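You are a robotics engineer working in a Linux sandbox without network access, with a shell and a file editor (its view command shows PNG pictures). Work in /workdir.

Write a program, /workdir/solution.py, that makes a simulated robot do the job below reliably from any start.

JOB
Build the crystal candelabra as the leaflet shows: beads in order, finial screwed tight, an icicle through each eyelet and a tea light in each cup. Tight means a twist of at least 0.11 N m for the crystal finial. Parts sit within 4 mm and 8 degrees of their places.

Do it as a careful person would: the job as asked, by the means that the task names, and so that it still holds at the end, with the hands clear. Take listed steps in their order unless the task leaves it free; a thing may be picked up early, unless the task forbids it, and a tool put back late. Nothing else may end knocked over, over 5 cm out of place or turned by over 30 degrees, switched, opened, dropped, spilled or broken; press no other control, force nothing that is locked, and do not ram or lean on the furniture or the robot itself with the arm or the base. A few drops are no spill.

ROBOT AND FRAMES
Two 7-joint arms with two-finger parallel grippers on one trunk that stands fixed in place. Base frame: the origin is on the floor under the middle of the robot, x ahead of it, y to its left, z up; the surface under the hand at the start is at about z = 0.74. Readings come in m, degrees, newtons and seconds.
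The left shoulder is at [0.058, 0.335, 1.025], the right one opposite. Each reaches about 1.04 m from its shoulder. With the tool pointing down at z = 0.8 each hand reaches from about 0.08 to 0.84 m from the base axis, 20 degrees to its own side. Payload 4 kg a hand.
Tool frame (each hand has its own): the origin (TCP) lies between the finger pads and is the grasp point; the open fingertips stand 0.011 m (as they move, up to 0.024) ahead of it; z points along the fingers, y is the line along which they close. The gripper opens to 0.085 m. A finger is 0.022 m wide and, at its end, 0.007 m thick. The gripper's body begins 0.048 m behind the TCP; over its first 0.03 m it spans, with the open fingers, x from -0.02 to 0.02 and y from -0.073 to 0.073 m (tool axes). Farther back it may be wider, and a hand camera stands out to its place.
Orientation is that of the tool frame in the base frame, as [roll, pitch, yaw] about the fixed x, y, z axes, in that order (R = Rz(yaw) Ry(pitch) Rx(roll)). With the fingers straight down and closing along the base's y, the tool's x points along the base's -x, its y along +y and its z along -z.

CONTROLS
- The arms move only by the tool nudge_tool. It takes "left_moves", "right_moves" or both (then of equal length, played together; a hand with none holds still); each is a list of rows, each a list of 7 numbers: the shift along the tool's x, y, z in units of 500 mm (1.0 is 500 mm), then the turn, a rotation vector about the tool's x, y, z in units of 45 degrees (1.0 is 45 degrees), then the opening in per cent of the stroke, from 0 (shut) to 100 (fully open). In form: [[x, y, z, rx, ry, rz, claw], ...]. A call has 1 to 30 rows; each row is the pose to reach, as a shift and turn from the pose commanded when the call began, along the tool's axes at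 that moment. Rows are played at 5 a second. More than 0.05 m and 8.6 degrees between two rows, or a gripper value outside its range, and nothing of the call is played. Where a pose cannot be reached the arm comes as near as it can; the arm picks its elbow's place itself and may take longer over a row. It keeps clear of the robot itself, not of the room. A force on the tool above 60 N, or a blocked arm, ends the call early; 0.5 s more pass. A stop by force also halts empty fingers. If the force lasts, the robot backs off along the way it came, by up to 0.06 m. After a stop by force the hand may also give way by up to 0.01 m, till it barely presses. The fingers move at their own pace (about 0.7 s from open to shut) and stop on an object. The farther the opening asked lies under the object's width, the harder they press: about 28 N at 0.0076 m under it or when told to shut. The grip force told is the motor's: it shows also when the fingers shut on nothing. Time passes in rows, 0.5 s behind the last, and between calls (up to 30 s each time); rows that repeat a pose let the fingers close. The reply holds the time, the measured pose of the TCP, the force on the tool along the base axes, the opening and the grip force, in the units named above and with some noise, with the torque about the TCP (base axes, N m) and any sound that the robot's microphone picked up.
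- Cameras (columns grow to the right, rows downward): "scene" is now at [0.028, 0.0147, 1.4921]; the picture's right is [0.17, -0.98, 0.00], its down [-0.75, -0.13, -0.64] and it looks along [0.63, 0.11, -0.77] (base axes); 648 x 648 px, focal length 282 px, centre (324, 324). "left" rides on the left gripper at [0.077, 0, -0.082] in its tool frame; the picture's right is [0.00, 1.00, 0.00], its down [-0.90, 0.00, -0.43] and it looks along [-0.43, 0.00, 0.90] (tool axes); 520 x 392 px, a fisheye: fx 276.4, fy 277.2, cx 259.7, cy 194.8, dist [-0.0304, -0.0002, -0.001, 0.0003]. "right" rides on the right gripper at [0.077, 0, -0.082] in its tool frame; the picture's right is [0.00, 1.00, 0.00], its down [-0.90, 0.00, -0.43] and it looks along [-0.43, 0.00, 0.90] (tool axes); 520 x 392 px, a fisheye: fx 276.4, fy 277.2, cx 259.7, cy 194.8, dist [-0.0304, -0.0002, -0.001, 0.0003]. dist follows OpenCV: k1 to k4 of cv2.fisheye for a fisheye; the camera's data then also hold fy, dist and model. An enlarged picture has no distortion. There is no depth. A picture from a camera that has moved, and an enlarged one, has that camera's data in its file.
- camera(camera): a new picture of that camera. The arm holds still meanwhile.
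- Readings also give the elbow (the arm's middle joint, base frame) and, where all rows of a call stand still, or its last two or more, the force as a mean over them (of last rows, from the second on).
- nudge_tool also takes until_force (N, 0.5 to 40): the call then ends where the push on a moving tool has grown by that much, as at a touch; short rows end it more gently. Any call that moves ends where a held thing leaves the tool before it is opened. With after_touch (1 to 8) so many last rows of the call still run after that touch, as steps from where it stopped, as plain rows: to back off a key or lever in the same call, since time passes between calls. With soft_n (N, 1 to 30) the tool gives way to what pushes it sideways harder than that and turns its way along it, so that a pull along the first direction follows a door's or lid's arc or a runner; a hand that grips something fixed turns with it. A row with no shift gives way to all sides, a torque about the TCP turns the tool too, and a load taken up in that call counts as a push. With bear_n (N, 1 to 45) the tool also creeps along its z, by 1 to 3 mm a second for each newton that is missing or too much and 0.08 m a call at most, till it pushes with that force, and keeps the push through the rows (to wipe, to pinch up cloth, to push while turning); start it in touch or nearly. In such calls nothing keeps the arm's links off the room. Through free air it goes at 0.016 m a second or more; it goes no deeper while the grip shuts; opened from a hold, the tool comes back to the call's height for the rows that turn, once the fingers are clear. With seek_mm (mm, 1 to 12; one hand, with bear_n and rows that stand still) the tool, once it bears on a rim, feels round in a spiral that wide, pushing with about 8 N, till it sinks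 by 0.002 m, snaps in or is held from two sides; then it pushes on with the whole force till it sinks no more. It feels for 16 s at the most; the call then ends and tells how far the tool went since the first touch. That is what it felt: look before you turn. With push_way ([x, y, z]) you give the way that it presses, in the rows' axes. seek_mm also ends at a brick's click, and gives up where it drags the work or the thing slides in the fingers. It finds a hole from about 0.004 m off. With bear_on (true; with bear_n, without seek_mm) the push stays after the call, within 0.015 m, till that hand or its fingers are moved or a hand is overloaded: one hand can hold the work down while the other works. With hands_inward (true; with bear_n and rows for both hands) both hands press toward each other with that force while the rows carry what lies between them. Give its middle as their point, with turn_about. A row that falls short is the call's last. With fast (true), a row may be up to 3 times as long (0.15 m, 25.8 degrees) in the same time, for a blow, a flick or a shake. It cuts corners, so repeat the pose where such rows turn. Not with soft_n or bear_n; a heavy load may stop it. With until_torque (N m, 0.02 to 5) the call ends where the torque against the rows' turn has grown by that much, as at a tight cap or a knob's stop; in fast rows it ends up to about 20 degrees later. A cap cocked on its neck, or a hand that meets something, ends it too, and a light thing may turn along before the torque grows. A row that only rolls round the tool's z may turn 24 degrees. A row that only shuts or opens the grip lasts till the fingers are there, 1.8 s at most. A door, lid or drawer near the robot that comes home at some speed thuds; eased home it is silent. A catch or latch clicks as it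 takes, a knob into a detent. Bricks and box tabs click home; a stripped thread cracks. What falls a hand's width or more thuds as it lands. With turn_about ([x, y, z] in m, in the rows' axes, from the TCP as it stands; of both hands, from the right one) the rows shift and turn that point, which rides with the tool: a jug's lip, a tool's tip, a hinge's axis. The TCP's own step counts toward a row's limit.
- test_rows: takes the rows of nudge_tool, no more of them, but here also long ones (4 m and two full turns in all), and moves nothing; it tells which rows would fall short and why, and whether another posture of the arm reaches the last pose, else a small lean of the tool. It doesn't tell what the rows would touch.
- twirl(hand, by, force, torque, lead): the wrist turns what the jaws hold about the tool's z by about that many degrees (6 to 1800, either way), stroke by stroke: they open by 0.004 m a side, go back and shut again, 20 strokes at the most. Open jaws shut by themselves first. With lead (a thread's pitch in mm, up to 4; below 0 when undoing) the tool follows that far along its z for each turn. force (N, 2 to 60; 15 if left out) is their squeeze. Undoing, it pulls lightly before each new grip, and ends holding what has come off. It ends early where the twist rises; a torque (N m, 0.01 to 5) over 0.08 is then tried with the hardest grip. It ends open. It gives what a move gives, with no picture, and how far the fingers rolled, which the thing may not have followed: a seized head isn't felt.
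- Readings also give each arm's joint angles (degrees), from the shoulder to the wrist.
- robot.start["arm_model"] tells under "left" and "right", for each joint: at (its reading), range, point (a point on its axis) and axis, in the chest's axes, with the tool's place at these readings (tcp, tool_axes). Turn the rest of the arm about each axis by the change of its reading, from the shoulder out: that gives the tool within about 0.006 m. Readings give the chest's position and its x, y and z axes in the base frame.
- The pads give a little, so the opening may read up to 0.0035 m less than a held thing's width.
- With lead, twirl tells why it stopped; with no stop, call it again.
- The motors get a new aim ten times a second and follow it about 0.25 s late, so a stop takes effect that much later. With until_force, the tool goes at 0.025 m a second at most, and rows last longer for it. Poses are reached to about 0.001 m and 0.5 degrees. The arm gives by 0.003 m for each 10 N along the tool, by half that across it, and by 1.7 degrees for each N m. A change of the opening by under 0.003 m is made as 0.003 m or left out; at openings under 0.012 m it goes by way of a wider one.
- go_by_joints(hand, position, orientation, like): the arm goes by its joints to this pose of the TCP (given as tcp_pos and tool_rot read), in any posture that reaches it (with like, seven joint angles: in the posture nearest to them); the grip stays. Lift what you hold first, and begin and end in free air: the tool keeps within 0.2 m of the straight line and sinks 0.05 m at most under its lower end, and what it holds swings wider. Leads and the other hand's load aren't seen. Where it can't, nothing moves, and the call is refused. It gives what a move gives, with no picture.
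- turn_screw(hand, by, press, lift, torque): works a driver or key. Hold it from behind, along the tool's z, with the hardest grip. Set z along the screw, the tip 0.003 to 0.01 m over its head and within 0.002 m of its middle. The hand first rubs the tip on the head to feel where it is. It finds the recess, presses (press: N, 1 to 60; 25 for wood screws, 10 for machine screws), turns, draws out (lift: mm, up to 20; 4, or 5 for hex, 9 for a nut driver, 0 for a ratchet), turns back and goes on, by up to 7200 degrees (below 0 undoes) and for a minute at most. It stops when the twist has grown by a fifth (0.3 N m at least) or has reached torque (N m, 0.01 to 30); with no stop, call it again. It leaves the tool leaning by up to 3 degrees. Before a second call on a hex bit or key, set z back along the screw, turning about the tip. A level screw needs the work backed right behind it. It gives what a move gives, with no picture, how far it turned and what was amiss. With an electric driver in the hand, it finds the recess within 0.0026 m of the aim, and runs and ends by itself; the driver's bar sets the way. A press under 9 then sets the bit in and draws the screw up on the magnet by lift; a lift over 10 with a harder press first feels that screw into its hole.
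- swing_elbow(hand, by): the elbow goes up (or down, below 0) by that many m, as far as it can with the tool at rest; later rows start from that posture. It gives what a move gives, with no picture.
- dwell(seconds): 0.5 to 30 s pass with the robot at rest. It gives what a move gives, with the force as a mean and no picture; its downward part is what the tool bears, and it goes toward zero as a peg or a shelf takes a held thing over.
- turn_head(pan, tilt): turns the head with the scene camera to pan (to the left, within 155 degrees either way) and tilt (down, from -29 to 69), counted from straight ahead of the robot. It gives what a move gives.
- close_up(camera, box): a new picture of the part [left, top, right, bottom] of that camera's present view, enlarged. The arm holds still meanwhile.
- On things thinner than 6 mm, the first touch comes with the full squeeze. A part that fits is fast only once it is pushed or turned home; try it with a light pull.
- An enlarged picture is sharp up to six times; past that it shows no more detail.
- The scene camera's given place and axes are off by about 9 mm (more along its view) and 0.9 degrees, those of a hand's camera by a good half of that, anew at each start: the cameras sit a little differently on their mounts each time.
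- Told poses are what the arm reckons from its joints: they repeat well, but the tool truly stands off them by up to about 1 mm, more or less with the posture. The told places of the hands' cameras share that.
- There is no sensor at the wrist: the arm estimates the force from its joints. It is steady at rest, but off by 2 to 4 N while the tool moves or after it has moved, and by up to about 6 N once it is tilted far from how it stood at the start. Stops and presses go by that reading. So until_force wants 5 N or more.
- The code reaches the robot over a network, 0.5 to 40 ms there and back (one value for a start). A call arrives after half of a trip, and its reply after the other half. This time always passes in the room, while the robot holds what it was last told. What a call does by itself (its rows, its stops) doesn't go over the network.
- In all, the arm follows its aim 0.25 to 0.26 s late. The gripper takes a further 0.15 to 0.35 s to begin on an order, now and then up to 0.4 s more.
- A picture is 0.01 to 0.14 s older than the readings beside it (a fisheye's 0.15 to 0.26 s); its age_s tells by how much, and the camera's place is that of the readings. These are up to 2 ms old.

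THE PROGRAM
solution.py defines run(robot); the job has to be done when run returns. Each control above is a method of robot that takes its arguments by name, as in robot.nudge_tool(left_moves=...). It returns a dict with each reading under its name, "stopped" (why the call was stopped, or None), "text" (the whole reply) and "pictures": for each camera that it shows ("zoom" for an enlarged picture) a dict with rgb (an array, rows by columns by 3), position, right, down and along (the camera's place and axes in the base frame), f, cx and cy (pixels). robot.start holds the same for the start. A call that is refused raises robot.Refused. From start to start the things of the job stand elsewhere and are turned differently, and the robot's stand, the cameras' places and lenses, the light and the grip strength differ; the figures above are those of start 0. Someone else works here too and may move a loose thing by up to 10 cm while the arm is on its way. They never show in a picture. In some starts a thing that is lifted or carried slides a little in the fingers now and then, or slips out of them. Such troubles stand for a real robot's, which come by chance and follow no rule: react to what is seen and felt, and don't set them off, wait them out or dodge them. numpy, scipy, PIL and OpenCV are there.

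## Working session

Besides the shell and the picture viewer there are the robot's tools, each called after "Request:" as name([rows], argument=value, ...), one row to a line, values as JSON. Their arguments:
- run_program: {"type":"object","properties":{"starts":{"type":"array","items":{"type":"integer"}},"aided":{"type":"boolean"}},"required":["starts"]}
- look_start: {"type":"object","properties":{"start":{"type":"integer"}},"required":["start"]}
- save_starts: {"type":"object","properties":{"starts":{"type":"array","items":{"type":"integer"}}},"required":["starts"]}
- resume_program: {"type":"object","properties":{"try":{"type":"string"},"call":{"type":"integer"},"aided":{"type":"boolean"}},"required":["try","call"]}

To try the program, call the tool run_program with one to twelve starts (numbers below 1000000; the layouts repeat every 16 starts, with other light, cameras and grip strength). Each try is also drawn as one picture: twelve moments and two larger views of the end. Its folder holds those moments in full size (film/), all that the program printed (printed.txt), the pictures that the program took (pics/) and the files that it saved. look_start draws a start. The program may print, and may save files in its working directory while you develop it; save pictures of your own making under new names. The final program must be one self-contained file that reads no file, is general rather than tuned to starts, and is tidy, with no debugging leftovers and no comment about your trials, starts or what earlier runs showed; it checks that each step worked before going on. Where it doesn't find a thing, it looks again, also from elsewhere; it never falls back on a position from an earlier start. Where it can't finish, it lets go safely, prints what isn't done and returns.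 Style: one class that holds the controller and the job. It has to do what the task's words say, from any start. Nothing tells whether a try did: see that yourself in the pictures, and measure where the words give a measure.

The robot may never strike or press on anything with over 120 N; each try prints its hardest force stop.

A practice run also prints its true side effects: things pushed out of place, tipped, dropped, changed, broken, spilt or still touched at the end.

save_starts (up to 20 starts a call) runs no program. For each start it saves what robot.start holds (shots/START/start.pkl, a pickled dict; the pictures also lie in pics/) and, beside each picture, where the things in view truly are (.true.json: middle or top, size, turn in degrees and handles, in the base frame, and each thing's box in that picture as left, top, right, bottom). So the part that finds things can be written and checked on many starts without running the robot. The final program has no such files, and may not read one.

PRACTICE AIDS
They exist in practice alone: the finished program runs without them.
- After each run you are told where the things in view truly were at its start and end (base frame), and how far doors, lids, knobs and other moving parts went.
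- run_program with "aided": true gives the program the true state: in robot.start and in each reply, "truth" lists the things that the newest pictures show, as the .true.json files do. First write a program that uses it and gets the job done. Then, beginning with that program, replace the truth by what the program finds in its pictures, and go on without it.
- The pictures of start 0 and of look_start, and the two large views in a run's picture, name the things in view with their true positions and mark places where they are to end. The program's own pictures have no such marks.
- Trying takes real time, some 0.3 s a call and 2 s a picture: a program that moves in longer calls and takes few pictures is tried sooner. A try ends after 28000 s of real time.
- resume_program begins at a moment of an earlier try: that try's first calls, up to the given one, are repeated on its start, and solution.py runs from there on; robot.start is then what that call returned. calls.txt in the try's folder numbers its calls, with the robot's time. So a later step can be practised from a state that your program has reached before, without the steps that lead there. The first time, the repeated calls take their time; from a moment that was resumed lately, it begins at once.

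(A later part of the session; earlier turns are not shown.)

View /workdir/runs/002_start0/pics/002_zoom.png

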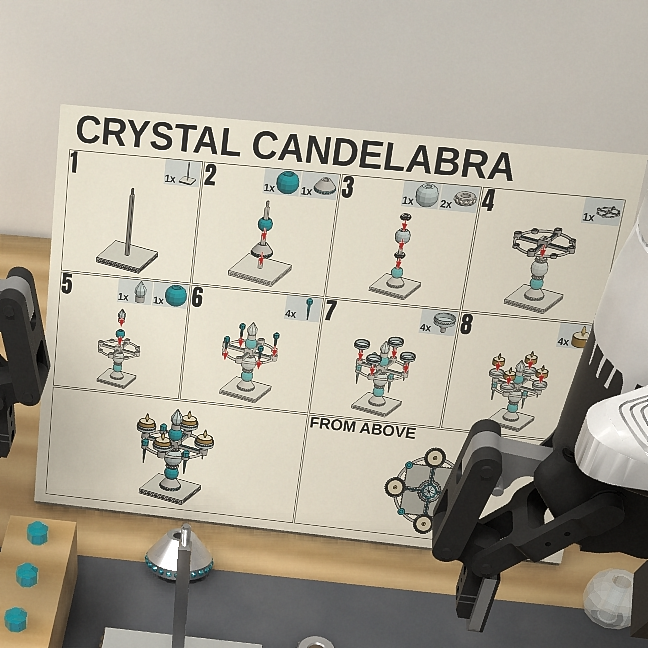

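View /workdir/runs/002_start0/pics/004_zoom.png

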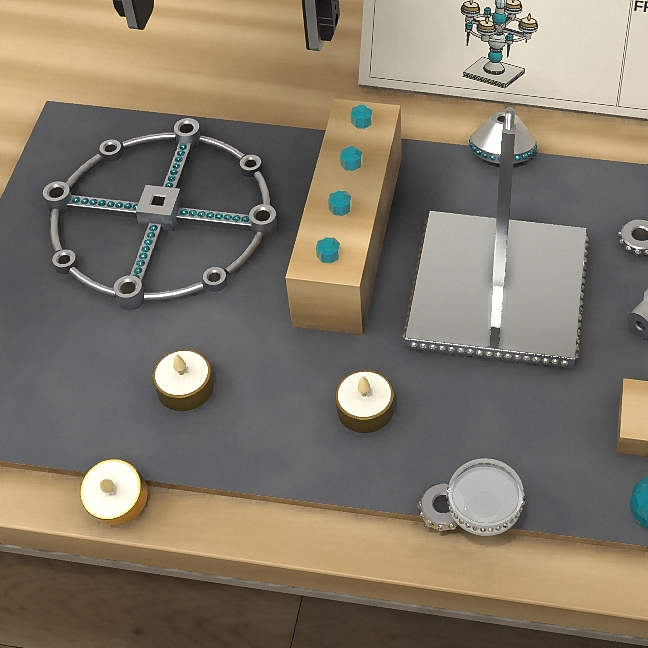

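View /workdir/runs/002_start0/pics/006_zoom.png

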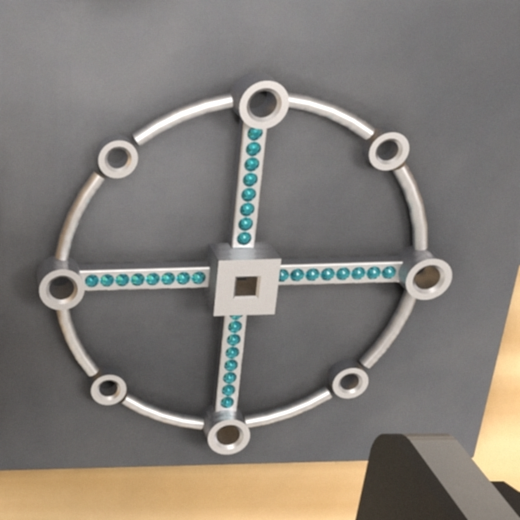

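View /workdir/runs/002_start0/film.png

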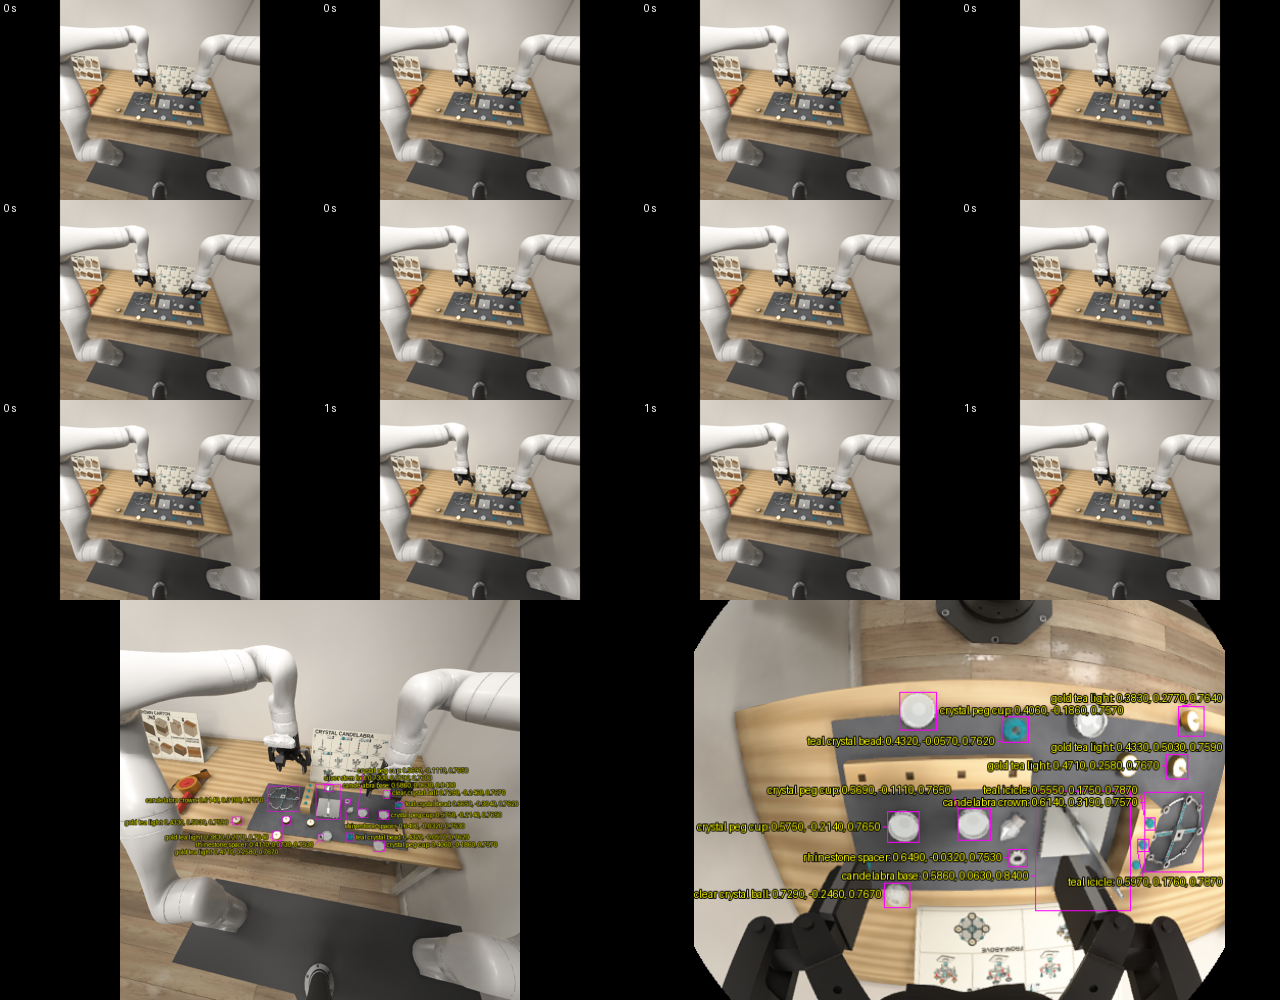

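```bash
cd /workdir; python3 - <<'E'
import json,pickle
for s in range(16):
    t=json.load(open(f'shots/{s}/pics/000_scene.true.json'))
    d=pickle.load(open(f'shots/{s}/start.pkl','rb'))
    print('---',s,d['left_tcp_pos'],d['right_tcp_pos'],d['head pan, tilt'],d['pictures']['scene']['position'],d['pictures']['scene']['f'],d['pictures']['left']['f'],d['chest position'])
    print('; '.join(f"{x['name'].split()[-1]} {x['centre'][0]:.2f} {x['centre'][1]:.2f} z{x['foot_top_z'][0]:.3f} t{x['tilt']}"+(f" y{x['yaw']:.0f}" if x['name'].split()[-1] in('base','crown') else '') for x in t['things']))
E
```

```text
--- 0 [0.5049, 0.2007, 1.0549] [0.4415, -0.1291, 1.0508] [9.9, 50.0] [0.028  0.0147 1.4921] 281.9 276.4 [0.0, -0.0, 1.0249]
base 0.59 0.06 z0.748 t0 y-88; foot 0.73 0.08 z0.737 t18; bead 0.43 -0.06 z0.748 t0; spacer 0.65 -0.03 z0.748 t0; ball 0.73 -0.25 z0.748 t0; spacer 0.41 0.07 z0.748 t0; crown 0.61 0.32 z0.748 t0 y-88; bead 0.67 -0.30 z0.748 t0; cup 0.41 -0.19 z0.740 t0; light 0.38 0.28 z0.740 t15; icicle 0.56 0.17 z0.756 t0; cup 0.57 -0.21 z0.748 t0; light 0.47 0.26 z0.748 t0; icicle 0.60 0.18 z0.756 t0; cup 0.57 -0.11 z0.748 t0; light 0.43 0.50 z0.740 t0
--- 1 [0.5366, 0.0882, 0.9996] [0.5083, -0.3667, 1.0102] [2.4, 53.3] [0.0255 0.0035 1.4874] 266.3 276.4 [-0.0001, -0.0, 1.025]
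base 0.62 -0.06 z0.748 t0 y-94; foot 0.66 -0.28 z0.748 t0; bead 0.69 -0.42 z0.748 t0; spacer 0.75 -0.05 z0.748 t0; ball 0.71 -0.36 z0.748 t0; spacer 0.44 -0.39 z0.748 t0; crown 0.68 0.26 z0.748 t0 y166; bead 0.58 -0.24 z0.748 t0; cup 0.43 -0.22 z0.748 t0; light 0.52 0.03 z0.748 t0; icicle 0.60 0.05 z0.756 t0; cup 0.46 -0.33 z0.728 t50; light 0.52 0.08 z0.748 t0; icicle 0.64 0.05 z0.756 t0; cup 0.47 -0.10 z0.748 t0; light 0.52 0.34 z0.737 t18
--- 2 [0.5251, 0.1415, 1.0152] [0.4925, -0.3178, 1.0468] [-2.4, 54.6] [ 0.0249 -0.0034  1.4842] 248.1 276.4 [-0.0001, 0.0001, 1.0248]
base 0.62 -0.03 z0.748 t0 y-77; foot 0.79 -0.22 z0.748 t0; bead 0.54 -0.07 z0.748 t0; spacer 0.77 -0.08 z0.748 t0; ball 0.78 -0.30 z0.748 t0; spacer 0.67 -0.33 z0.748 t0; crown 0.60 0.23 z0.748 t0 y-77; bead 0.54 -0.44 z0.748 t0; cup 0.55 -0.33 z0.748 t0; light 0.38 0.15 z0.738 t22; icicle 0.57 0.07 z0.756 t0; cup 0.78 -0.38 z0.748 t0; light 0.42 0.31 z0.748 t0; icicle 0.61 0.08 z0.756 t0; cup 0.48 -0.12 z0.748 t0; light 0.42 0.06 z0.748 t0
--- 3 [0.4755, 0.2635, 0.9994] [0.4385, -0.138, 1.0948] [11.6, 52.1] [0.0252 0.0167 1.489 ] 306.4 276.4 [0.0001, 0.0, 1.0246]
base 0.64 0.00 z0.748 t0 y84; foot 0.70 -0.12 z0.748 t0; bead 0.48 0.12 z0.748 t0; spacer 0.73 0.02 z0.748 t0; ball 0.73 -0.18 z0.748 t0; spacer 0.69 -0.27 z0.748 t0; crown 0.65 0.40 z0.748 t0 y87; bead 0.46 -0.09 z0.748 t0; cup 0.48 0.03 z0.728 t50; light 0.42 0.28 z0.739 t19; icicle 0.59 0.20 z0.756 t0; cup 0.62 -0.18 z0.748 t0; light 0.43 0.47 z0.737 t20; icicle 0.63 0.20 z0.756 t0; cup 0.45 -0.21 z0.748 t0; light 0.52 0.19 z0.748 t0
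--- 4 [0.55, 0.4259, 1.0216] [0.4536, -0.0767, 1.0799] [17.6, 57.9] [0.0162 0.023  1.481 ] 322.3 276.4 [0.0001, -0.0003, 1.0248]
base 0.50 0.14 z0.748 t0 y-77; foot 0.58 0.21 z0.748 t0; bead 0.58 -0.11 z0.748 t0; spacer 0.62 0.10 z0.748 t0; ball 0.78 -0.13 z0.740 t180; spacer 0.40 0.10 z0.748 t0; crown 0.46 0.43 z0.748 t0 y-94; bead 0.56 -0.04 z0.748 t0; cup 0.49 -0.05 z0.748 t0; light 0.31 0.38 z0.748 t0; icicle 0.44 0.25 z0.756 t0; cup 0.37 0.09 z0.748 t0; light 0.25 0.49 z0.737 t23; icicle 0.48 0.26 z0.756 t0; cup 0.42 -0.22 z0.748 t0; light 0.28 0.23 z0.739 t17
--- 5 [0.4377, 0.1397, 1.0732] [0.4703, -0.2732, 1.0736] [-1.5, 45.7] [ 0.0336 -0.0023  1.4986] 243.3 276.4 [-0.0003, 0.0001, 1.0248]
base 0.64 -0.02 z0.748 t0 y-84; foot 0.74 -0.05 z0.748 t0; bead 0.45 -0.24 z0.748 t0; spacer 0.74 0.02 z0.748 t0; ball 0.69 -0.27 z0.748 t0; spacer 0.71 -0.39 z0.748 t0; crown 0.63 0.24 z0.748 t0 y-86; bead 0.43 -0.03 z0.748 t0; cup 0.49 -0.38 z0.748 t0; light 0.45 0.20 z0.748 t0; icicle 0.57 0.10 z0.756 t0; cup 0.58 -0.20 z0.731 t50; light 0.41 0.32 z0.748 t0; icicle 0.62 0.10 z0.756 t0; cup 0.44 -0.14 z0.748 t0; light 0.48 0.37 z0.738 t23
--- 6 [0.4373, 0.1408, 1.0562] [0.4985, -0.3066, 1.0475] [0.9, 63.6] [1.2000e-02 1.1000e-03 1.4738e+00] 323.3 276.4 [0.0001, 0.0002, 1.0248]
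base 0.53 -0.00 z0.748 t0 y111; foot 0.60 -0.22 z0.748 t0; bead 0.52 -0.11 z0.748 t0; spacer 0.60 -0.14 z0.748 t0; ball 0.68 -0.29 z0.740 t0; spacer 0.33 -0.18 z0.748 t0; crown 0.56 0.26 z0.748 t0 y-94; bead 0.44 -0.24 z0.748 t0; cup 0.33 0.05 z0.748 t0; light 0.32 0.14 z0.737 t25; icicle 0.48 0.12 z0.756 t0; cup 0.48 -0.18 z0.748 t0; light 0.42 0.11 z0.748 t0; icicle 0.52 0.12 z0.756 t0; cup 0.29 -0.30 z0.725 t34; light 0.33 0.31 z0.738 t16
--- 7 [0.4466, 0.1101, 1.057] [0.5722, -0.368, 1.0016] [2.3, 60.0] [0.017  0.0029 1.4783] 289.5 276.4 [0.0001, -0.0, 1.025]
base 0.53 -0.03 z0.748 t0 y-100; foot 0.60 -0.20 z0.748 t0; bead 0.48 -0.18 z0.748 t0; spacer 0.62 -0.07 z0.748 t0; ball 0.70 -0.29 z0.740 t180; spacer 0.32 -0.27 z0.748 t0; crown 0.63 0.30 z0.748 t0 y88; bead 0.31 -0.37 z0.748 t0; cup 0.41 -0.04 z0.748 t0; light 0.44 0.39 z0.738 t15; icicle 0.52 0.08 z0.756 t0; cup 0.48 -0.41 z0.748 t0; light 0.46 0.29 z0.748 t0; icicle 0.56 0.08 z0.756 t0; cup 0.34 -0.04 z0.740 t0; light 0.37 0.13 z0.738 t19
--- 8 [0.518, 0.1636, 1.0197] [0.4302, -0.1628, 1.0915] [11.9, 48.8] [0.0287 0.0179 1.494 ] 281.6 276.4 [-0.0, -0.0002, 1.0246]
base 0.57 0.08 z0.748 t0 y-4; foot 0.70 -0.06 z0.748 t0; bead 0.38 -0.06 z0.733 t90; spacer 0.74 0.05 z0.738 t19; ball 0.75 -0.23 z0.748 t0; spacer 0.45 -0.22 z0.748 t0; crown 0.57 0.40 z0.748 t0 y5; bead 0.59 -0.16 z0.748 t0; cup 0.59 -0.04 z0.748 t0; light 0.42 0.50 z0.740 t0; icicle 0.54 0.18 z0.756 t0; cup 0.44 -0.14 z0.748 t0; light 0.37 0.20 z0.738 t16; icicle 0.58 0.19 z0.756 t0; cup 0.64 -0.24 z0.748 t0; light 0.36 0.42 z0.748 t0
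--- 9 [0.4467, 0.11, 1.065] [0.4806, -0.2542, 1.0338] [-2.3, 45.9] [ 0.0371 -0.0037  1.4947] 325.2 276.4 [-0.0001, 0.0001, 1.0247]
base 0.59 -0.06 z0.748 t0 y-98; foot 0.70 -0.03 z0.748 t0; bead 0.39 -0.24 z0.748 t0; spacer 0.72 -0.15 z0.748 t0; ball 0.77 -0.35 z0.740 t180; spacer 0.37 -0.38 z0.748 t0; crown 0.71 0.19 z0.748 t0 y-92; bead 0.65 -0.51 z0.740 t180; cup 0.38 -0.32 z0.748 t0; light 0.67 0.38 z0.740 t0; icicle 0.58 0.05 z0.756 t0; cup 0.58 -0.44 z0.748 t0; light 0.56 0.38 z0.740 t0; icicle 0.62 0.05 z0.756 t0; cup 0.46 -0.03 z0.748 t0; light 0.43 0.11 z0.739 t25
--- 10 [0.4846, 0.246, 1.0137] [0.5271, -0.1289, 1.0084] [18.3, 57.0] [0.017  0.0241 1.4822] 309.2 276.4 [0.0001, 0.0001, 1.0248]
base 0.55 0.19 z0.748 t0 y-76; foot 0.70 0.09 z0.748 t0; bead 0.61 -0.12 z0.748 t0; spacer 0.68 0.21 z0.748 t0; ball 0.70 -0.11 z0.748 t0; spacer 0.46 0.15 z0.748 t0; crown 0.51 0.52 z0.748 t0 y-128; bead 0.68 -0.22 z0.740 t180; cup 0.47 -0.21 z0.748 t0; light 0.31 0.34 z0.738 t22; icicle 0.49 0.29 z0.756 t0; cup 0.39 0.16 z0.748 t0; light 0.43 0.24 z0.748 t0; icicle 0.53 0.30 z0.756 t0; cup 0.43 -0.03 z0.748 t0; light 0.28 0.46 z0.737 t18
--- 11 [0.513, 0.1797, 1.0076] [0.5337, -0.3594, 1.0349] [-0.9, 59.7] [ 1.7500e-02 -1.1000e-03  1.4787e+00] 333.8 276.4 [0.0001, -0.0001, 1.0247]
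base 0.47 0.04 z0.748 t0 y-93; foot 0.56 0.00 z0.748 t0; bead 0.42 -0.13 z0.748 t0; spacer 0.62 0.06 z0.739 t20; ball 0.55 -0.21 z0.748 t0; spacer 0.47 -0.27 z0.748 t0; crown 0.51 0.29 z0.748 t0 y-93; bead 0.29 0.01 z0.748 t0; cup 0.32 -0.33 z0.724 t67; light 0.30 0.14 z0.748 t0; icicle 0.44 0.15 z0.756 t0; cup 0.36 0.08 z0.748 t0; light 0.35 0.25 z0.748 t0; icicle 0.48 0.15 z0.756 t0; cup 0.32 -0.14 z0.728 t50; light 0.28 0.27 z0.738 t18
--- 12 [0.5011, 0.2118, 0.9971] [0.5003, -0.2145, 1.0177] [-3.2, 49.4] [ 0.0297 -0.0047  1.493 ] 326.1 276.4 [-0.0, 0.0001, 1.0249]
base 0.60 -0.01 z0.748 t0 y-99; foot 0.73 -0.04 z0.748 t0; bead 0.58 -0.11 z0.748 t0; spacer 0.72 -0.11 z0.748 t0; ball 0.68 -0.30 z0.748 t0; spacer 0.60 -0.21 z0.748 t0; crown 0.72 0.30 z0.748 t0 y88; bead 0.41 -0.23 z0.748 t0; cup 0.47 -0.02 z0.748 t0; light 0.62 0.17 z0.748 t0; icicle 0.59 0.10 z0.756 t0; cup 0.40 -0.10 z0.740 t0; light 0.45 0.28 z0.736 t24; icicle 0.63 0.10 z0.756 t0; cup 0.59 -0.40 z0.740 t0; light 0.47 0.19 z0.748 t0
--- 13 [0.439, 0.1362, 1.0825] [0.4077, -0.2119, 1.0836] [0.7, 57.2] [2.0600e-02 9.0000e-04 1.4819e+00] 329.7 276.4 [-0.0, 0.0, 1.0248]
base 0.63 -0.05 z0.748 t0 y-103; foot 0.72 -0.25 z0.748 t0; bead 0.50 0.01 z0.748 t0; spacer 0.70 -0.16 z0.748 t0; ball 0.68 -0.40 z0.748 t0; spacer 0.60 -0.41 z0.748 t0; crown 0.72 0.30 z0.748 t0 y106; bead 0.59 -0.30 z0.748 t0; cup 0.42 -0.17 z0.748 t0; light 0.55 0.38 z0.739 t17; icicle 0.62 0.07 z0.756 t0; cup 0.52 -0.28 z0.748 t0; light 0.55 0.28 z0.748 t0; icicle 0.67 0.06 z0.756 t0; cup 0.47 -0.05 z0.748 t0; light 0.55 0.16 z0.748 t0
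--- 14 [0.4791, 0.2558, 1.0634] [0.4388, -0.1372, 1.0643] [8.7, 60.7] [0.0153 0.0109 1.4774] 313.2 276.4 [0.0001, 0.0, 1.0248]
base 0.52 0.03 z0.748 t0 y-97; foot 0.63 0.04 z0.748 t0; bead 0.54 -0.07 z0.748 t0; spacer 0.65 -0.11 z0.739 t27; ball 0.68 -0.27 z0.740 t0; spacer 0.55 -0.36 z0.738 t30; crown 0.57 0.34 z0.748 t0 y85; bead 0.34 -0.21 z0.748 t0; cup 0.36 0.08 z0.748 t0; light 0.41 0.37 z0.748 t0; icicle 0.51 0.14 z0.756 t0; cup 0.45 -0.09 z0.748 t0; light 0.35 0.16 z0.737 t21; icicle 0.55 0.14 z0.756 t0; cup 0.49 -0.23 z0.748 t0; light 0.45 0.49 z0.740 t0
--- 15 [0.4545, 0.0708, 1.0296] [0.4404, -0.3731, 1.061] [-13.6, 47.6] [ 0.0293 -0.0206  1.4957] 277.2 276.4 [0.0, 0.0001, 1.0248]
base 0.57 -0.05 z0.748 t0 y-98; foot 0.68 -0.13 z0.748 t0; bead 0.37 -0.27 z0.748 t0; spacer 0.72 -0.06 z0.739 t31; ball 0.66 -0.38 z0.748 t0; spacer 0.37 -0.35 z0.748 t0; crown 0.68 0.18 z0.748 t0 y-96; bead 0.65 -0.44 z0.748 t0; cup 0.45 -0.45 z0.720 t50; light 0.42 0.19 z0.737 t23; icicle 0.56 0.06 z0.756 t0; cup 0.38 -0.38 z0.748 t0; light 0.52 0.17 z0.748 t0; icicle 0.60 0.06 z0.756 t0; cup 0.50 -0.31 z0.748 t0; light 0.52 0.28 z0.748 t0
```

```bash
mkdir -p /workdir/dev; cd /workdir; cat > dev/lib0.py <<'E'
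import numpy as np, cv2, pickle, time
from scipy.spatial.transform import Rotation as Rot
DOWN=np.array([[-1.,0,0],[0,1,0],[0,0,-1]])
CAM_P=np.array([0.077,0,-0.082]); _a=np.radians(25.5)
CAM_R=np.array([[0,1,0],[-np.cos(_a),0,-np.sin(_a)],[-np.sin(_a),0,np.cos(_a)]]).T
def rot(v): return Rot.from_rotvec(v).as_matrix()
def rz(d): return rot([0,0,np.radians(d)])
def ry(d): return rot([0,np.radians(d),0])
def rx(d): return rot([np.radians(d),0,0])
def unit(v): v=np.asarray(v,float); return v/np.linalg.norm(v)
class Bot:
    def __init__(s,robot):
        s.robot=robot; s.r=robot.start; s.open={'left':100,'right':100}
        s.cams={k:v for k,v in robot.start['pictures'].items()}
        s.log=[]
    def call(s,name,**k):
        r=getattr(s.robot,name)(**k)
        s.r={**s.r,**r}
        if r.get('stopped'): print('STOP',name,r['stopped'])
        return r
    def pose(s,h):
        return np.array(s.r[h+'_tcp_pos']),Rot.from_euler('xyz',s.r[h+'_tool_rot'],degrees=True).as_matrix()
    def move(s,h,p=None,R=None,op=None,step=0.04,dang=8,**k):
        p0,R0=s.pose(h)
        p=p0 if p is None else np.asarray(p,float); R=R0 if R is None else R
        if op is not None: s.open[h]=op
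        d=R0.T@(p-p0); w=Rot.from_matrix(R0.T@R).as_rotvec()
        n=int(max(1,np.ceil(np.linalg.norm(d)/step),np.ceil(np.degrees(np.linalg.norm(w))/dang)))
        m=min(n,30)
        rows=[[*(d*i/n/0.5),*(np.degrees(w)*i/n/45),s.open[h]] for i in range(1,m+1)]
        r=s.call('nudge_tool',**{h+'_moves':[[float(x) for x in q] for q in rows]},**k)
        if m<n and not r['stopped']: return s.move(h,p,R,op,step,dang,**k)
        p1,R1=s.pose(h)
        e=np.linalg.norm(p1-p)
        if e>0.003: print('move err',h,e,p,r['text'][:200])
        return r
    def cam(s,h):
        p,R=s.pose(h); return p+R@CAM_P,R@CAM_R
    def pix(s,h,X):
        c,Rc=s.cam(h); v=Rc.T@(np.asarray(X)-c)
        rr=np.hypot(v[0],v[1]); th=np.arctan2(rr,v[2]); K=s.cams[h]; k=K['dist']
        td=th*(1+k[0]*th**2+k[1]*th**4+k[2]*th**6+k[3]*th**8)
        return np.array([K['cx']+K['f']*td*v[0]/max(rr,1e-9),K['cy']+K['fy']*td*v[1]/max(rr,1e-9)]),np.linalg.norm(v)
    def zoom(s,h,X,size,tag=''):
        u,d=s.pix(h,X); hw=max(size/2/d*276,43)
        box=[int(u[0]-hw),int(u[1]-hw),int(u[0]+hw),int(u[1]+hw)]
        box=[max(box[0],0),max(box[1],0),min(box[2],520),min(box[3],392)]
        r=s.call('close_up',camera=h,box=box)
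        s.log.append(dict(tag=tag,hand=h,pic=r['pictures']['zoom'],pose=s.pose(h),truth=r.get('truth'),box=box,w=s.r[h+'_grip_width'],q=s.r[h+'_joint angles']))
        return r
    def look(s,h,X,R,dist,size,tag='',off=0):
        v=R@CAM_R@np.array([0,np.sin(np.radians(off)),np.cos(np.radians(off))])
        s.move(h,np.asarray(X)-v*dist-R@CAM_P,R)
        s.call('dwell',seconds=0.5)
        return s.zoom(h,X,size,tag)
    def save(s,name='log.pkl'): pickle.dump(s.log,open(name,'wb'))
E
cat > solution.py <<'E'
import sys,os,time
sys.path.insert(0,'/workdir/dev')
from lib0 import *
def run(robot):
    print(os.getcwd(), os.cpu_count())
    b=Bot(robot); t=time.time()
    b.move('left',[0.4,0.45,1.1],DOWN)
    b.move('right',[0.4,-0.35,1.1],DOWN)
    print('t',time.time()-t)
    for box in ([305,205,375,275],[365,210,435,280],[305,245,375,315],[365,245,435,315]):
        r=b.call('close_up',camera='scene',box=box)
    print('t',time.time()-t)
    things={'fin':[0.575,-0.035,0.76],'spacer':[0.649,-0.032,0.753],'cup':[0.569,-0.111,0.765],'ball':[0.729,-0.246,0.767],'bead':[0.665,-0.304,0.762]}
    for k,X in things.items():
        b.look('right',X,DOWN,0.2,0.07,k,off=0)
        print(k,[x['name'] for x in b.r['truth']] if 'truth' in b.r else None)
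        b.look('right',X,DOWN,0.17,0.07,k,off=-22)
    print('t',time.time()-t)
    b.save()
E
```

```text
(no output)
```

Request:
run_program(starts=[0], aided=true)

```text
start 0: the program ran to its end; ended at 34 s after 36 calls; force stops 0; side effects: none; picture: runs/003_start0/film.png
truly, at the start (base frame, m): candelabra base middle [0.586, 0.063, 0.84], turned -88.0 degrees; silver stem foot middle [0.73, 0.079, 0.76], turned 65.0 degrees; teal crystal bead middle [0.432, -0.057, 0.762], turned -127.0 degrees; rhinestone spacer middle [0.649, -0.032, 0.753], turned 116.0 degrees; clear crystal ball middle [0.729, -0.246, 0.767], turned 61.0 degrees; rhinestone spacer middle [0.411, 0.073, 0.753], turned 153.0 degrees; candelabra crown middle [0.614, 0.319, 0.757], turned -88.0 degrees; teal crystal bead middle [0.665, -0.304, 0.762], turned -38.0 degrees; crystal peg cup middle [0.406, -0.186, 0.757], turned 114.0 degrees; gold tea light middle [0.383, 0.277, 0.764], turned -176.0 degrees; teal icicle middle [0.555, 0.175, 0.787], turned -88.0 degrees; crystal peg cup middle [0.575, -0.214, 0.765], turned 150.0 degrees; gold tea light middle [0.471, 0.258, 0.767], turned 94.0 degrees; teal icicle middle [0.597, 0.176, 0.787], turned -88.0 degrees; crystal peg cup middle [0.569, -0.111, 0.765], turned 148.0 degrees; gold tea light middle [0.433, 0.503, 0.759], turned 141.0 degrees
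truly, at the end (base frame, m): candelabra base middle [0.586, 0.063, 0.84], turned -88.0 degrees; silver stem foot middle [0.73, 0.079, 0.76], turned 65.0 degrees; teal crystal bead middle [0.432, -0.057, 0.762], turned -127.0 degrees; rhinestone spacer middle [0.649, -0.032, 0.753], turned 116.0 degrees; clear crystal ball middle [0.729, -0.246, 0.767], turned 61.0 degrees; rhinestone spacer middle [0.411, 0.073, 0.753], turned 153.0 degrees; candelabra crown middle [0.614, 0.319, 0.757], turned -88.0 degrees; teal crystal bead middle [0.665, -0.304, 0.762], turned -38.0 degrees; crystal peg cup middle [0.406, -0.186, 0.757], turned 114.0 degrees; gold tea light middle [0.383, 0.277, 0.764], turned -176.0 degrees; teal icicle middle [0.555, 0.175, 0.787], turned -88.0 degrees; crystal peg cup middle [0.575, -0.214, 0.765], turned 150.0 degrees; gold tea light middle [0.471, 0.258, 0.767], turned 94.0 degrees; teal icicle middle [0.597, 0.176, 0.787], turned -88.0 degrees; crystal peg cup middle [0.569, -0.111, 0.765], turned 148.0 degrees; gold tea light middle [0.433, 0.503, 0.759], turned 141.0 degrees
/workdir/runs/003_start0 2
t 1.94720458984375
t 3.386925220489502
fin ['candelabra base', 'silver stem foot', 'teal crystal bead', 'rhinestone spacer', 'clear crystal ball', 'rhinestone spacer', 'candelabra crown', 'teal crystal bead', 'crystal peg cup', 'gold tea light', 'teal icicle', 'crystal peg cup', 'gold tea light', 'teal icicle', 'crystal peg cup', 'gold tea light']
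spacer ['candelabra base', 'silver stem foot', 'teal crystal bead', 'rhinestone spacer', 'clear crystal ball', 'rhinestone spacer', 'candelabra crown', 'teal crystal bead', 'crystal peg cup', 'gold tea light', 'teal icicle', 'crystal peg cup', 'gold tea light', 'teal icicle', 'crystal peg cup', 'gold tea light']
cup ['candelabra base', 'silver stem foot', 'teal crystal bead', 'rhinestone spacer', 'clear crystal ball', 'rhinestone spacer', 'candelabra crown', 'teal crystal bead', 'crystal peg cup', 'gold tea light', 'teal icicle', 'crystal peg cup', 'gold tea light', 'teal icicle', 'crystal peg cup', 'gold tea light']
ball ['candelabra base', 'silver stem foot', 'teal crystal bead', 'rhinestone spacer', 'clear crystal ball', 'rhinestone spacer', 'candelabra crown', 'teal crystal bead', 'crystal peg cup', 'gold tea light', 'teal icicle', 'crystal peg cup', 'gold tea light', 'teal icicle', 'crystal peg cup', 'gold tea light']
move err right 0.018369566947869783 [ 0.79562175 -0.246       0.85468292] time_s: 27.0
left_tcp_pos: [0.3995, 0.4493, 1.1003]
left_tool_rot: [-180.0, 0.1, 179.9]
left_force: [0.5, -0.2, 0.8]
left_torque: [0.24, 0.14, 0.08]
left_grip_width: 0.0851
left_gripper_force: 0.0
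lef
bead ['candelabra base', 'silver stem foot', 'teal crystal bead', 'rhinestone spacer', 'clear crystal ball', 'rhinestone spacer', 'candelabra crown', 'teal crystal bead', 'crystal peg cup', 'gold tea light', 'teal icicle', 'crystal peg cup', 'gold tea light', 'teal icicle', 'crystal peg cup', 'gold tea light']
t 22.238872051239014
```

```bash
cd /workdir; cat > dev/mont.py <<'E'
import sys,glob
from PIL import Image,ImageDraw
# usage: mont.py out cols size files...
out,cols,sz=sys.argv[1],int(sys.argv[2]),int(sys.argv[3]); fs=sys.argv[4:]
rows=(len(fs)+cols-1)//cols
W=Image.new('RGB',(cols*sz,rows*sz))
for i,f in enumerate(fs):
    im=Image.open(f).convert('RGB'); k=sz/max(im.size); im=im.resize((int(im.size[0]*k),int(im.size[1]*k)),Image.LANCZOS)
    ImageDraw.Draw(im).text((3,3),f.split('/')[-1][:-4],fill=(255,0,0))
    W.paste(im,((i%cols)*sz,(i//cols)*sz))
W.save(out,quality=92)
E
ls runs/003_start0/pics; python3 dev/mont.py m.jpg 2 648 runs/003_start0/pics/00[1-4]_zoom.png; python3 dev/mont.py m2.jpg 4 400 runs/003_start0/pics/00[5-9]_zoom.png runs/003_start0/pics/01*_zoom.png
```

```text
000_left.json
000_left.png
000_right.json
000_right.png
000_scene.json
000_scene.png
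003_zoom.json
003_zoom.png
004_zoom.json
004_zoom.png
005_zoom.json
005_zoom.png
006_zoom.json
006_zoom.png
010_zoom.json
010_zoom.png
013_zoom.json
013_zoom.png
017_zoom.json
017_zoom.png
020_zoom.json
020_zoom.png
024_zoom.json
024_zoom.png
027_zoom.json
027_zoom.png
031_zoom.json
031_zoom.png
034_zoom.json
034_zoom.png
038_zoom.json
038_zoom.png
041_zoom.json
041_zoom.png
```

View /workdir/m.jpg

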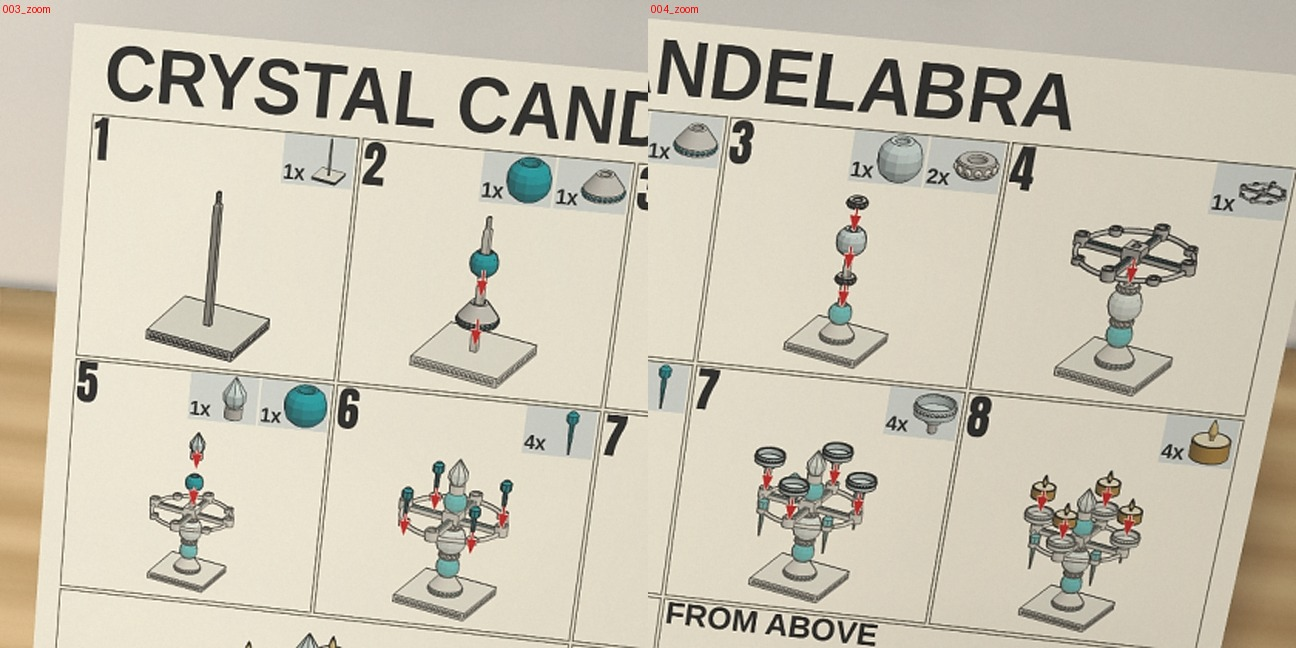

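View /workdir/m2.jpg

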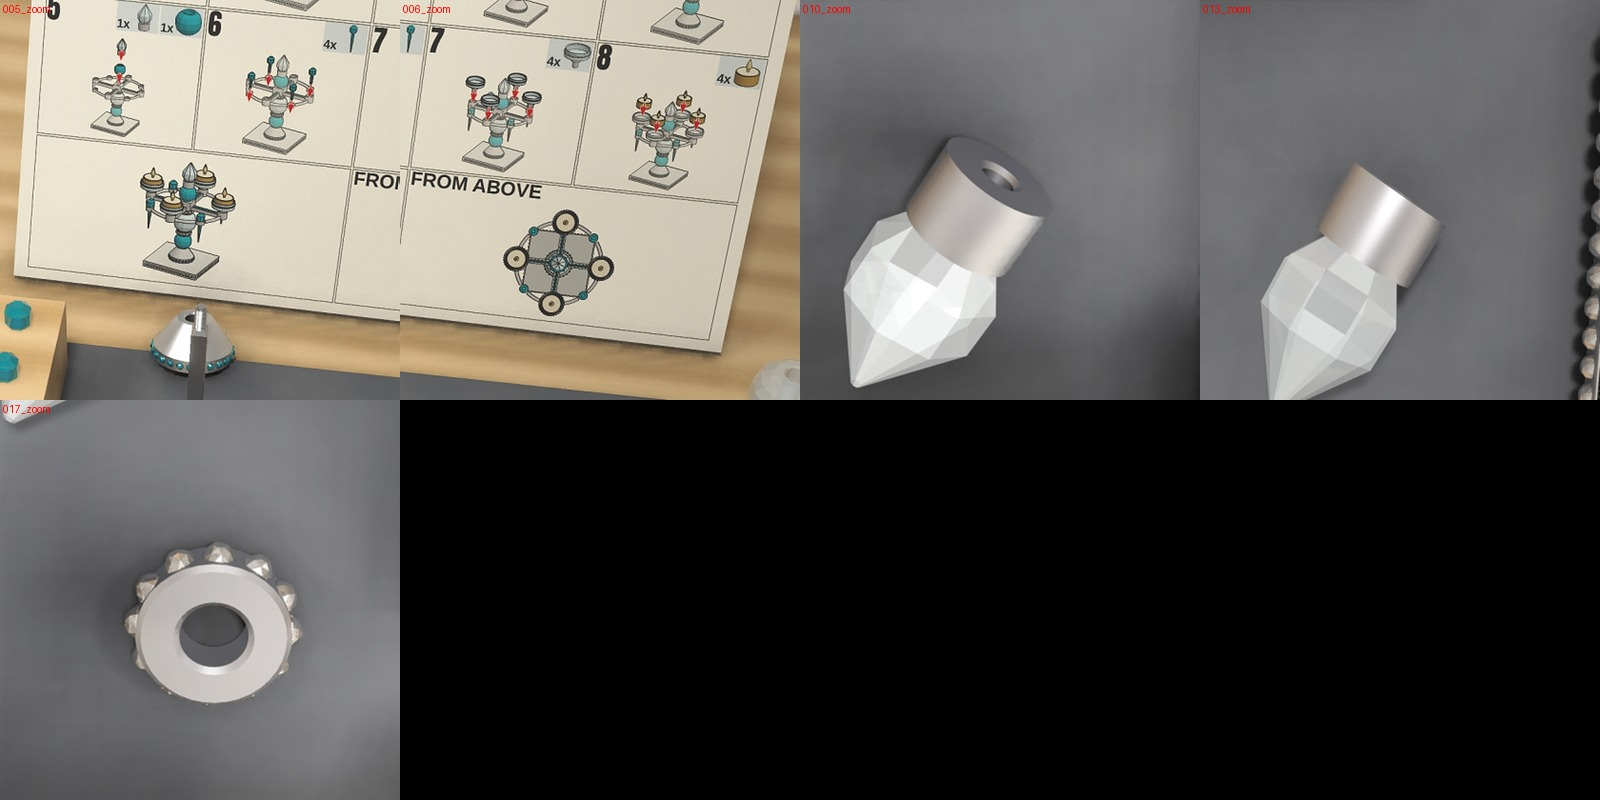

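```bash
cd /workdir; python3 dev/mont.py m2.jpg 4 400 runs/003_start0/pics/0[2-4]*_zoom.png
```

```text
(no output)
```

View /workdir/m2.jpg

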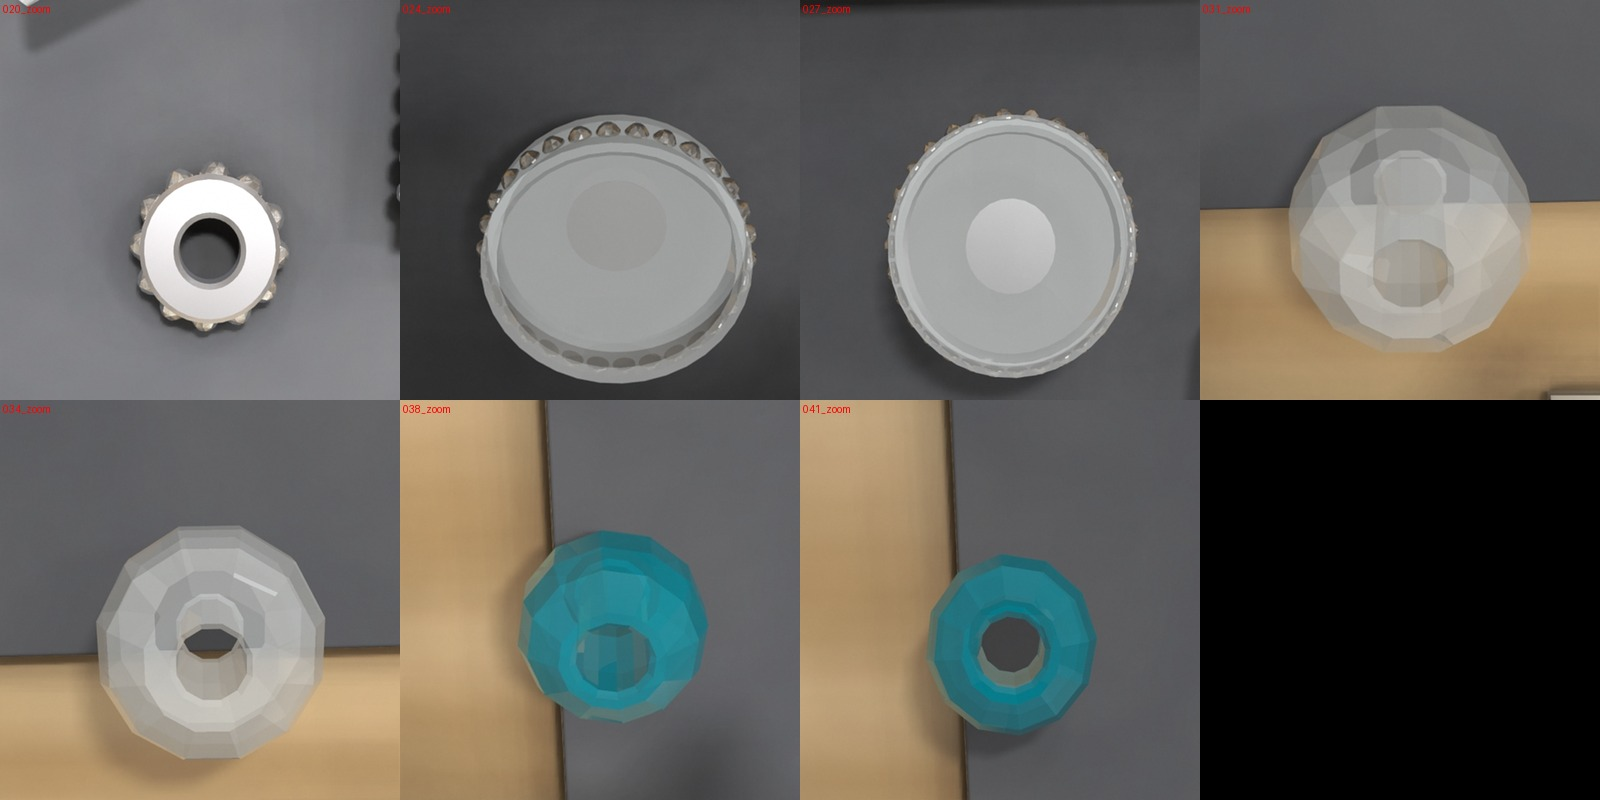

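```bash
cd /workdir; cat > solution.py <<'E'
import sys,os,time
sys.path.insert(0,'/workdir/dev')
from lib0 import *
def view_R(az,pitch):
    # camera looks toward azimuth az (deg), tool pitched outward
    return rz(az)@ry(-pitch)@DOWN
def run(robot):
    b=Bot(robot); t=time.time()
    b.move('right',[0.45,-0.35,1.1],DOWN)
    # crown views with the left hand
    C=[0.614,0.319,0.76]
    for az,pi,d in [(0,0,0.3),(0,-20,0.25),(-60,0,0.26),(-110,10,0.3),(-170,0,0.28),(-60,20,0.3),(20,15,0.3)]:
        b.look('left',C,view_R(az,pi),d,0.23,'crown')
        print(az,pi,b.r['left_joint angles'],b.r["left joints allow a turn about the tool's z of"])
    # rod
    T=[0.586,0.063,0.92]
    b.move('left',[0.45,0.2,1.05],view_R(-30,20))
    for az,pi in [(0,55),(-45,55),(-88,55)]:
        b.look('left',T,view_R(az,pi),0.2,0.05,'rod')
        b.zoom('left',[0.586,0.063,0.84],0.22,'base')
        print(az,pi,b.r['left_joint angles'],b.r['left_elbow'])
    b.look('left',T,view_R(-60,0),0.17,0.05,'rodtop',off=-10)
    b.zoom('left',[0.586,0.063,0.756],0.2,'base')
    H=np.array([0.42,-0.1,1.0])
    b.look('left',H+[0,0,0.08],view_R(-90,55),0.42,0.3,'x',off=9.5)
    for az in (90,0,-90):
        b.move('right',H,view_R(az,0))
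        print(az,b.r['right_joint angles'],b.r["right joints allow a turn about the tool's z of"])
        b.zoom('left',H+[0,0,0.08],0.3,'hand')
    b.move('right',H,view_R(0,0))
    b.look('left',H+[0,0,0.0],view_R(-90,55),0.3,0.14,'x',off=9.5)
    b.move('right',H,view_R(-90,0))
    for op in (100,75,50,25,0):
        b.move('right',op=op); b.call('dwell',seconds=1.0)
        print(op,b.r['right_grip_width'])
        b.zoom('left',H+[0,0,0.03],0.17,'fing')
        b.zoom('right',H,0.12,'own')
    b.save()
E
```

```text
(no output)
```

Request:
run_program(starts=[0])

```text
start 0: the program ran to its end; ended at 70 s after 73 calls; force stops 0; side effects: none; picture: runs/004_start0/film.png
truly, at the start (base frame, m): candelabra base middle [0.586, 0.063, 0.84], turned -88.0 degrees; silver stem foot middle [0.73, 0.079, 0.76], turned 65.0 degrees; teal crystal bead middle [0.432, -0.057, 0.762], turned -127.0 degrees; rhinestone spacer middle [0.649, -0.032, 0.753], turned 116.0 degrees; clear crystal ball middle [0.729, -0.246, 0.767], turned 61.0 degrees; rhinestone spacer middle [0.411, 0.073, 0.753], turned 153.0 degrees; candelabra crown middle [0.614, 0.319, 0.757], turned -88.0 degrees; teal crystal bead middle [0.665, -0.304, 0.762], turned -38.0 degrees; crystal peg cup middle [0.406, -0.186, 0.757], turned 114.0 degrees; gold tea light middle [0.383, 0.277, 0.764], turned -176.0 degrees; teal icicle middle [0.555, 0.175, 0.787], turned -88.0 degrees; crystal peg cup middle [0.575, -0.214, 0.765], turned 150.0 degrees; gold tea light middle [0.471, 0.258, 0.767], turned 94.0 degrees; teal icicle middle [0.597, 0.176, 0.787], turned -88.0 degrees; crystal peg cup middle [0.569, -0.111, 0.765], turned 148.0 degrees; gold tea light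 middle [0.433, 0.503, 0.759], turned 141.0 degrees
truly, at the end (base frame, m): candelabra base middle [0.586, 0.063, 0.84], turned -88.0 degrees; silver stem foot middle [0.73, 0.079, 0.76], turned 65.0 degrees; teal crystal bead middle [0.432, -0.057, 0.762], turned -127.0 degrees; rhinestone spacer middle [0.649, -0.032, 0.753], turned 116.0 degrees; clear crystal ball middle [0.729, -0.246, 0.767], turned 61.0 degrees; rhinestone spacer middle [0.411, 0.073, 0.753], turned 153.0 degrees; candelabra crown middle [0.614, 0.319, 0.757], turned -88.0 degrees; teal crystal bead middle [0.665, -0.304, 0.762], turned -38.0 degrees; crystal peg cup middle [0.406, -0.186, 0.757], turned 114.0 degrees; gold tea light middle [0.383, 0.277, 0.764], turned -176.0 degrees; teal icicle middle [0.555, 0.175, 0.787], turned -88.0 degrees; crystal peg cup middle [0.575, -0.214, 0.765], turned 150.0 degrees; gold tea light middle [0.471, 0.258, 0.767], turned 94.0 degrees; teal icicle middle [0.597, 0.176, 0.787], turned -88.0 degrees; crystal peg cup middle [0.569, -0.111, 0.765], turned 148.0 degrees; gold tea light middle [0.433, 0.503, 0.759], turned 141.0 degrees
0 0 [-27.3, 40.3, -51.2, 82.2, 31.9, 72.6, 153.3] [40.0, -360.0]
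0 -20 [-9.0, 65.7, -42.8, 33.9, 33.5, 107.8, 166.0] [10.0, -360.0]
move err left 0.016433345090383703 [0.59653356 0.34925277 0.91267217] time_s: 9.6
left_tcp_pos: [0.6086, 0.3385, 0.9097]
left_tool_rot: [-177.3, -7.1, 141.8]
left_force: [-0.2, 0.7, 0.1]
left_torque: [0.1, 0.05, 0.08]
left_grip_width: 0.0851
left_gripper_force: 0.0
left
-60 0 [-25.3, 80.3, -107.9, 64.7, 85.1, 117.2, 175.5] [0.0, -360.0]
move err left 0.07380964657077568 [0.6427781  0.39806718 0.93685133] time_s: 11.3
left_tcp_pos: [0.6087, 0.3384, 0.9099]
left_tool_rot: [-177.5, -6.9, 141.5]
left_force: [0.0, 1.5, -0.3]
left_torque: [-0.03, -0.01, 0.05]
left_grip_width: 0.0851
left_gripper_force: 0.1

-110 10 [-25.6, 80.2, -107.9, 65.4, 85.1, 117.0, 175.4] [0.0, -360.0]
move err left 0.05465156476055109 [0.65688159 0.32656118 0.93072388] time_s: 13.1
left_tcp_pos: [0.6079, 0.3388, 0.9098]
left_tool_rot: [-177.5, -7.0, 141.5]
left_force: [0.1, 0.4, -0.5]
left_torque: [0.16, 0.07, 0.02]
left_grip_width: 0.0851
left_gripper_force: 0.0
le
-170 0 [-25.6, 80.2, -107.9, 65.4, 85.1, 117.0, 175.4] [0.0, -360.0]
move err left 0.08499840136050851 [0.55721342 0.41735723 0.91955354] time_s: 15.0
left_tcp_pos: [0.6008, 0.345, 0.9101]
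left_tool_rot: [-177.7, -4.1, 139.6]
left_force: [-0.3, 0.7, 0.1]
left_torque: [0.22, 0.05, 0.02]
left_grip_width: 0.0851
left_gripper_force: 0.1
lef
-60 20 [-28.2, 82.2, -112.2, 70.5, 86.9, 117.4, 175.3] [0.0, -360.0]
20 15 [-37.0, 55.9, -91.3, 106.4, 72.0, 81.5, 90.6] [90.0, -360.0]
0 55 [11.5, 38.5, -62.5, 124.5, 103.1, 76.7, 46.2] [0.3139, 0.2869, 1.3571]
-45 55 [-45.4, 45.1, -76.6, 130.9, 144.0, 19.8, 79.6] [0.2589, 0.546, 1.3262]
-88 55 [-36.5, 53.2, -53.7, 86.7, 161.4, -52.6, 98.2] [0.3231, 0.5348, 1.281]
90 [-6.3, 68.7, -115.1, 91.1, 66.2, 113.0, 175.1] [360.0, 0.0]
0 [-12.6, 50.6, -93.0, 91.6, 50.7, 90.9, 100.0] [320.0, -90.0]
-90 [-9.4, 35.4, -70.2, 90.7, 33.9, 78.5, 25.1] [230.0, -180.0]
100 0.0851
75 0.0644
50 0.0424
25 0.0213
0 0.0
```

```bash
cd /workdir; cat > dev/lm.py <<'E'
import sys,pickle,numpy as np
from PIL import Image,ImageDraw
# lm.py log out cols size tagfilter|indices
L=pickle.load(open(sys.argv[1],'rb')); out,cols,sz=sys.argv[2],int(sys.argv[3]),int(sys.argv[4]); sel=sys.argv[5:]
idx=[i for i,e in enumerate(L) if not sel or e['tag'] in sel or str(i) in sel]
rows=(len(idx)+cols-1)//cols
W=Image.new('RGB',(cols*sz,rows*sz))
for j,i in enumerate(idx):
    im=Image.fromarray(L[i]['pic']['rgb']); k=sz/max(im.size); im=im.resize((int(im.size[0]*k),int(im.size[1]*k)),Image.LANCZOS)
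    ImageDraw.Draw(im).text((3,3),f"{i} {L[i]['tag']}",fill=(255,0,0))
    W.paste(im,((j%cols)*sz,(j//cols)*sz))
W.save(out,quality=92)
E
python3 dev/lm.py runs/004_start0/log.pkl m.jpg 4 400 rod base rodtop; python3 dev/lm.py runs/004_start0/log.pkl m2.jpg 3 500 hand 20 21 28;
```

```text
(no output)
```

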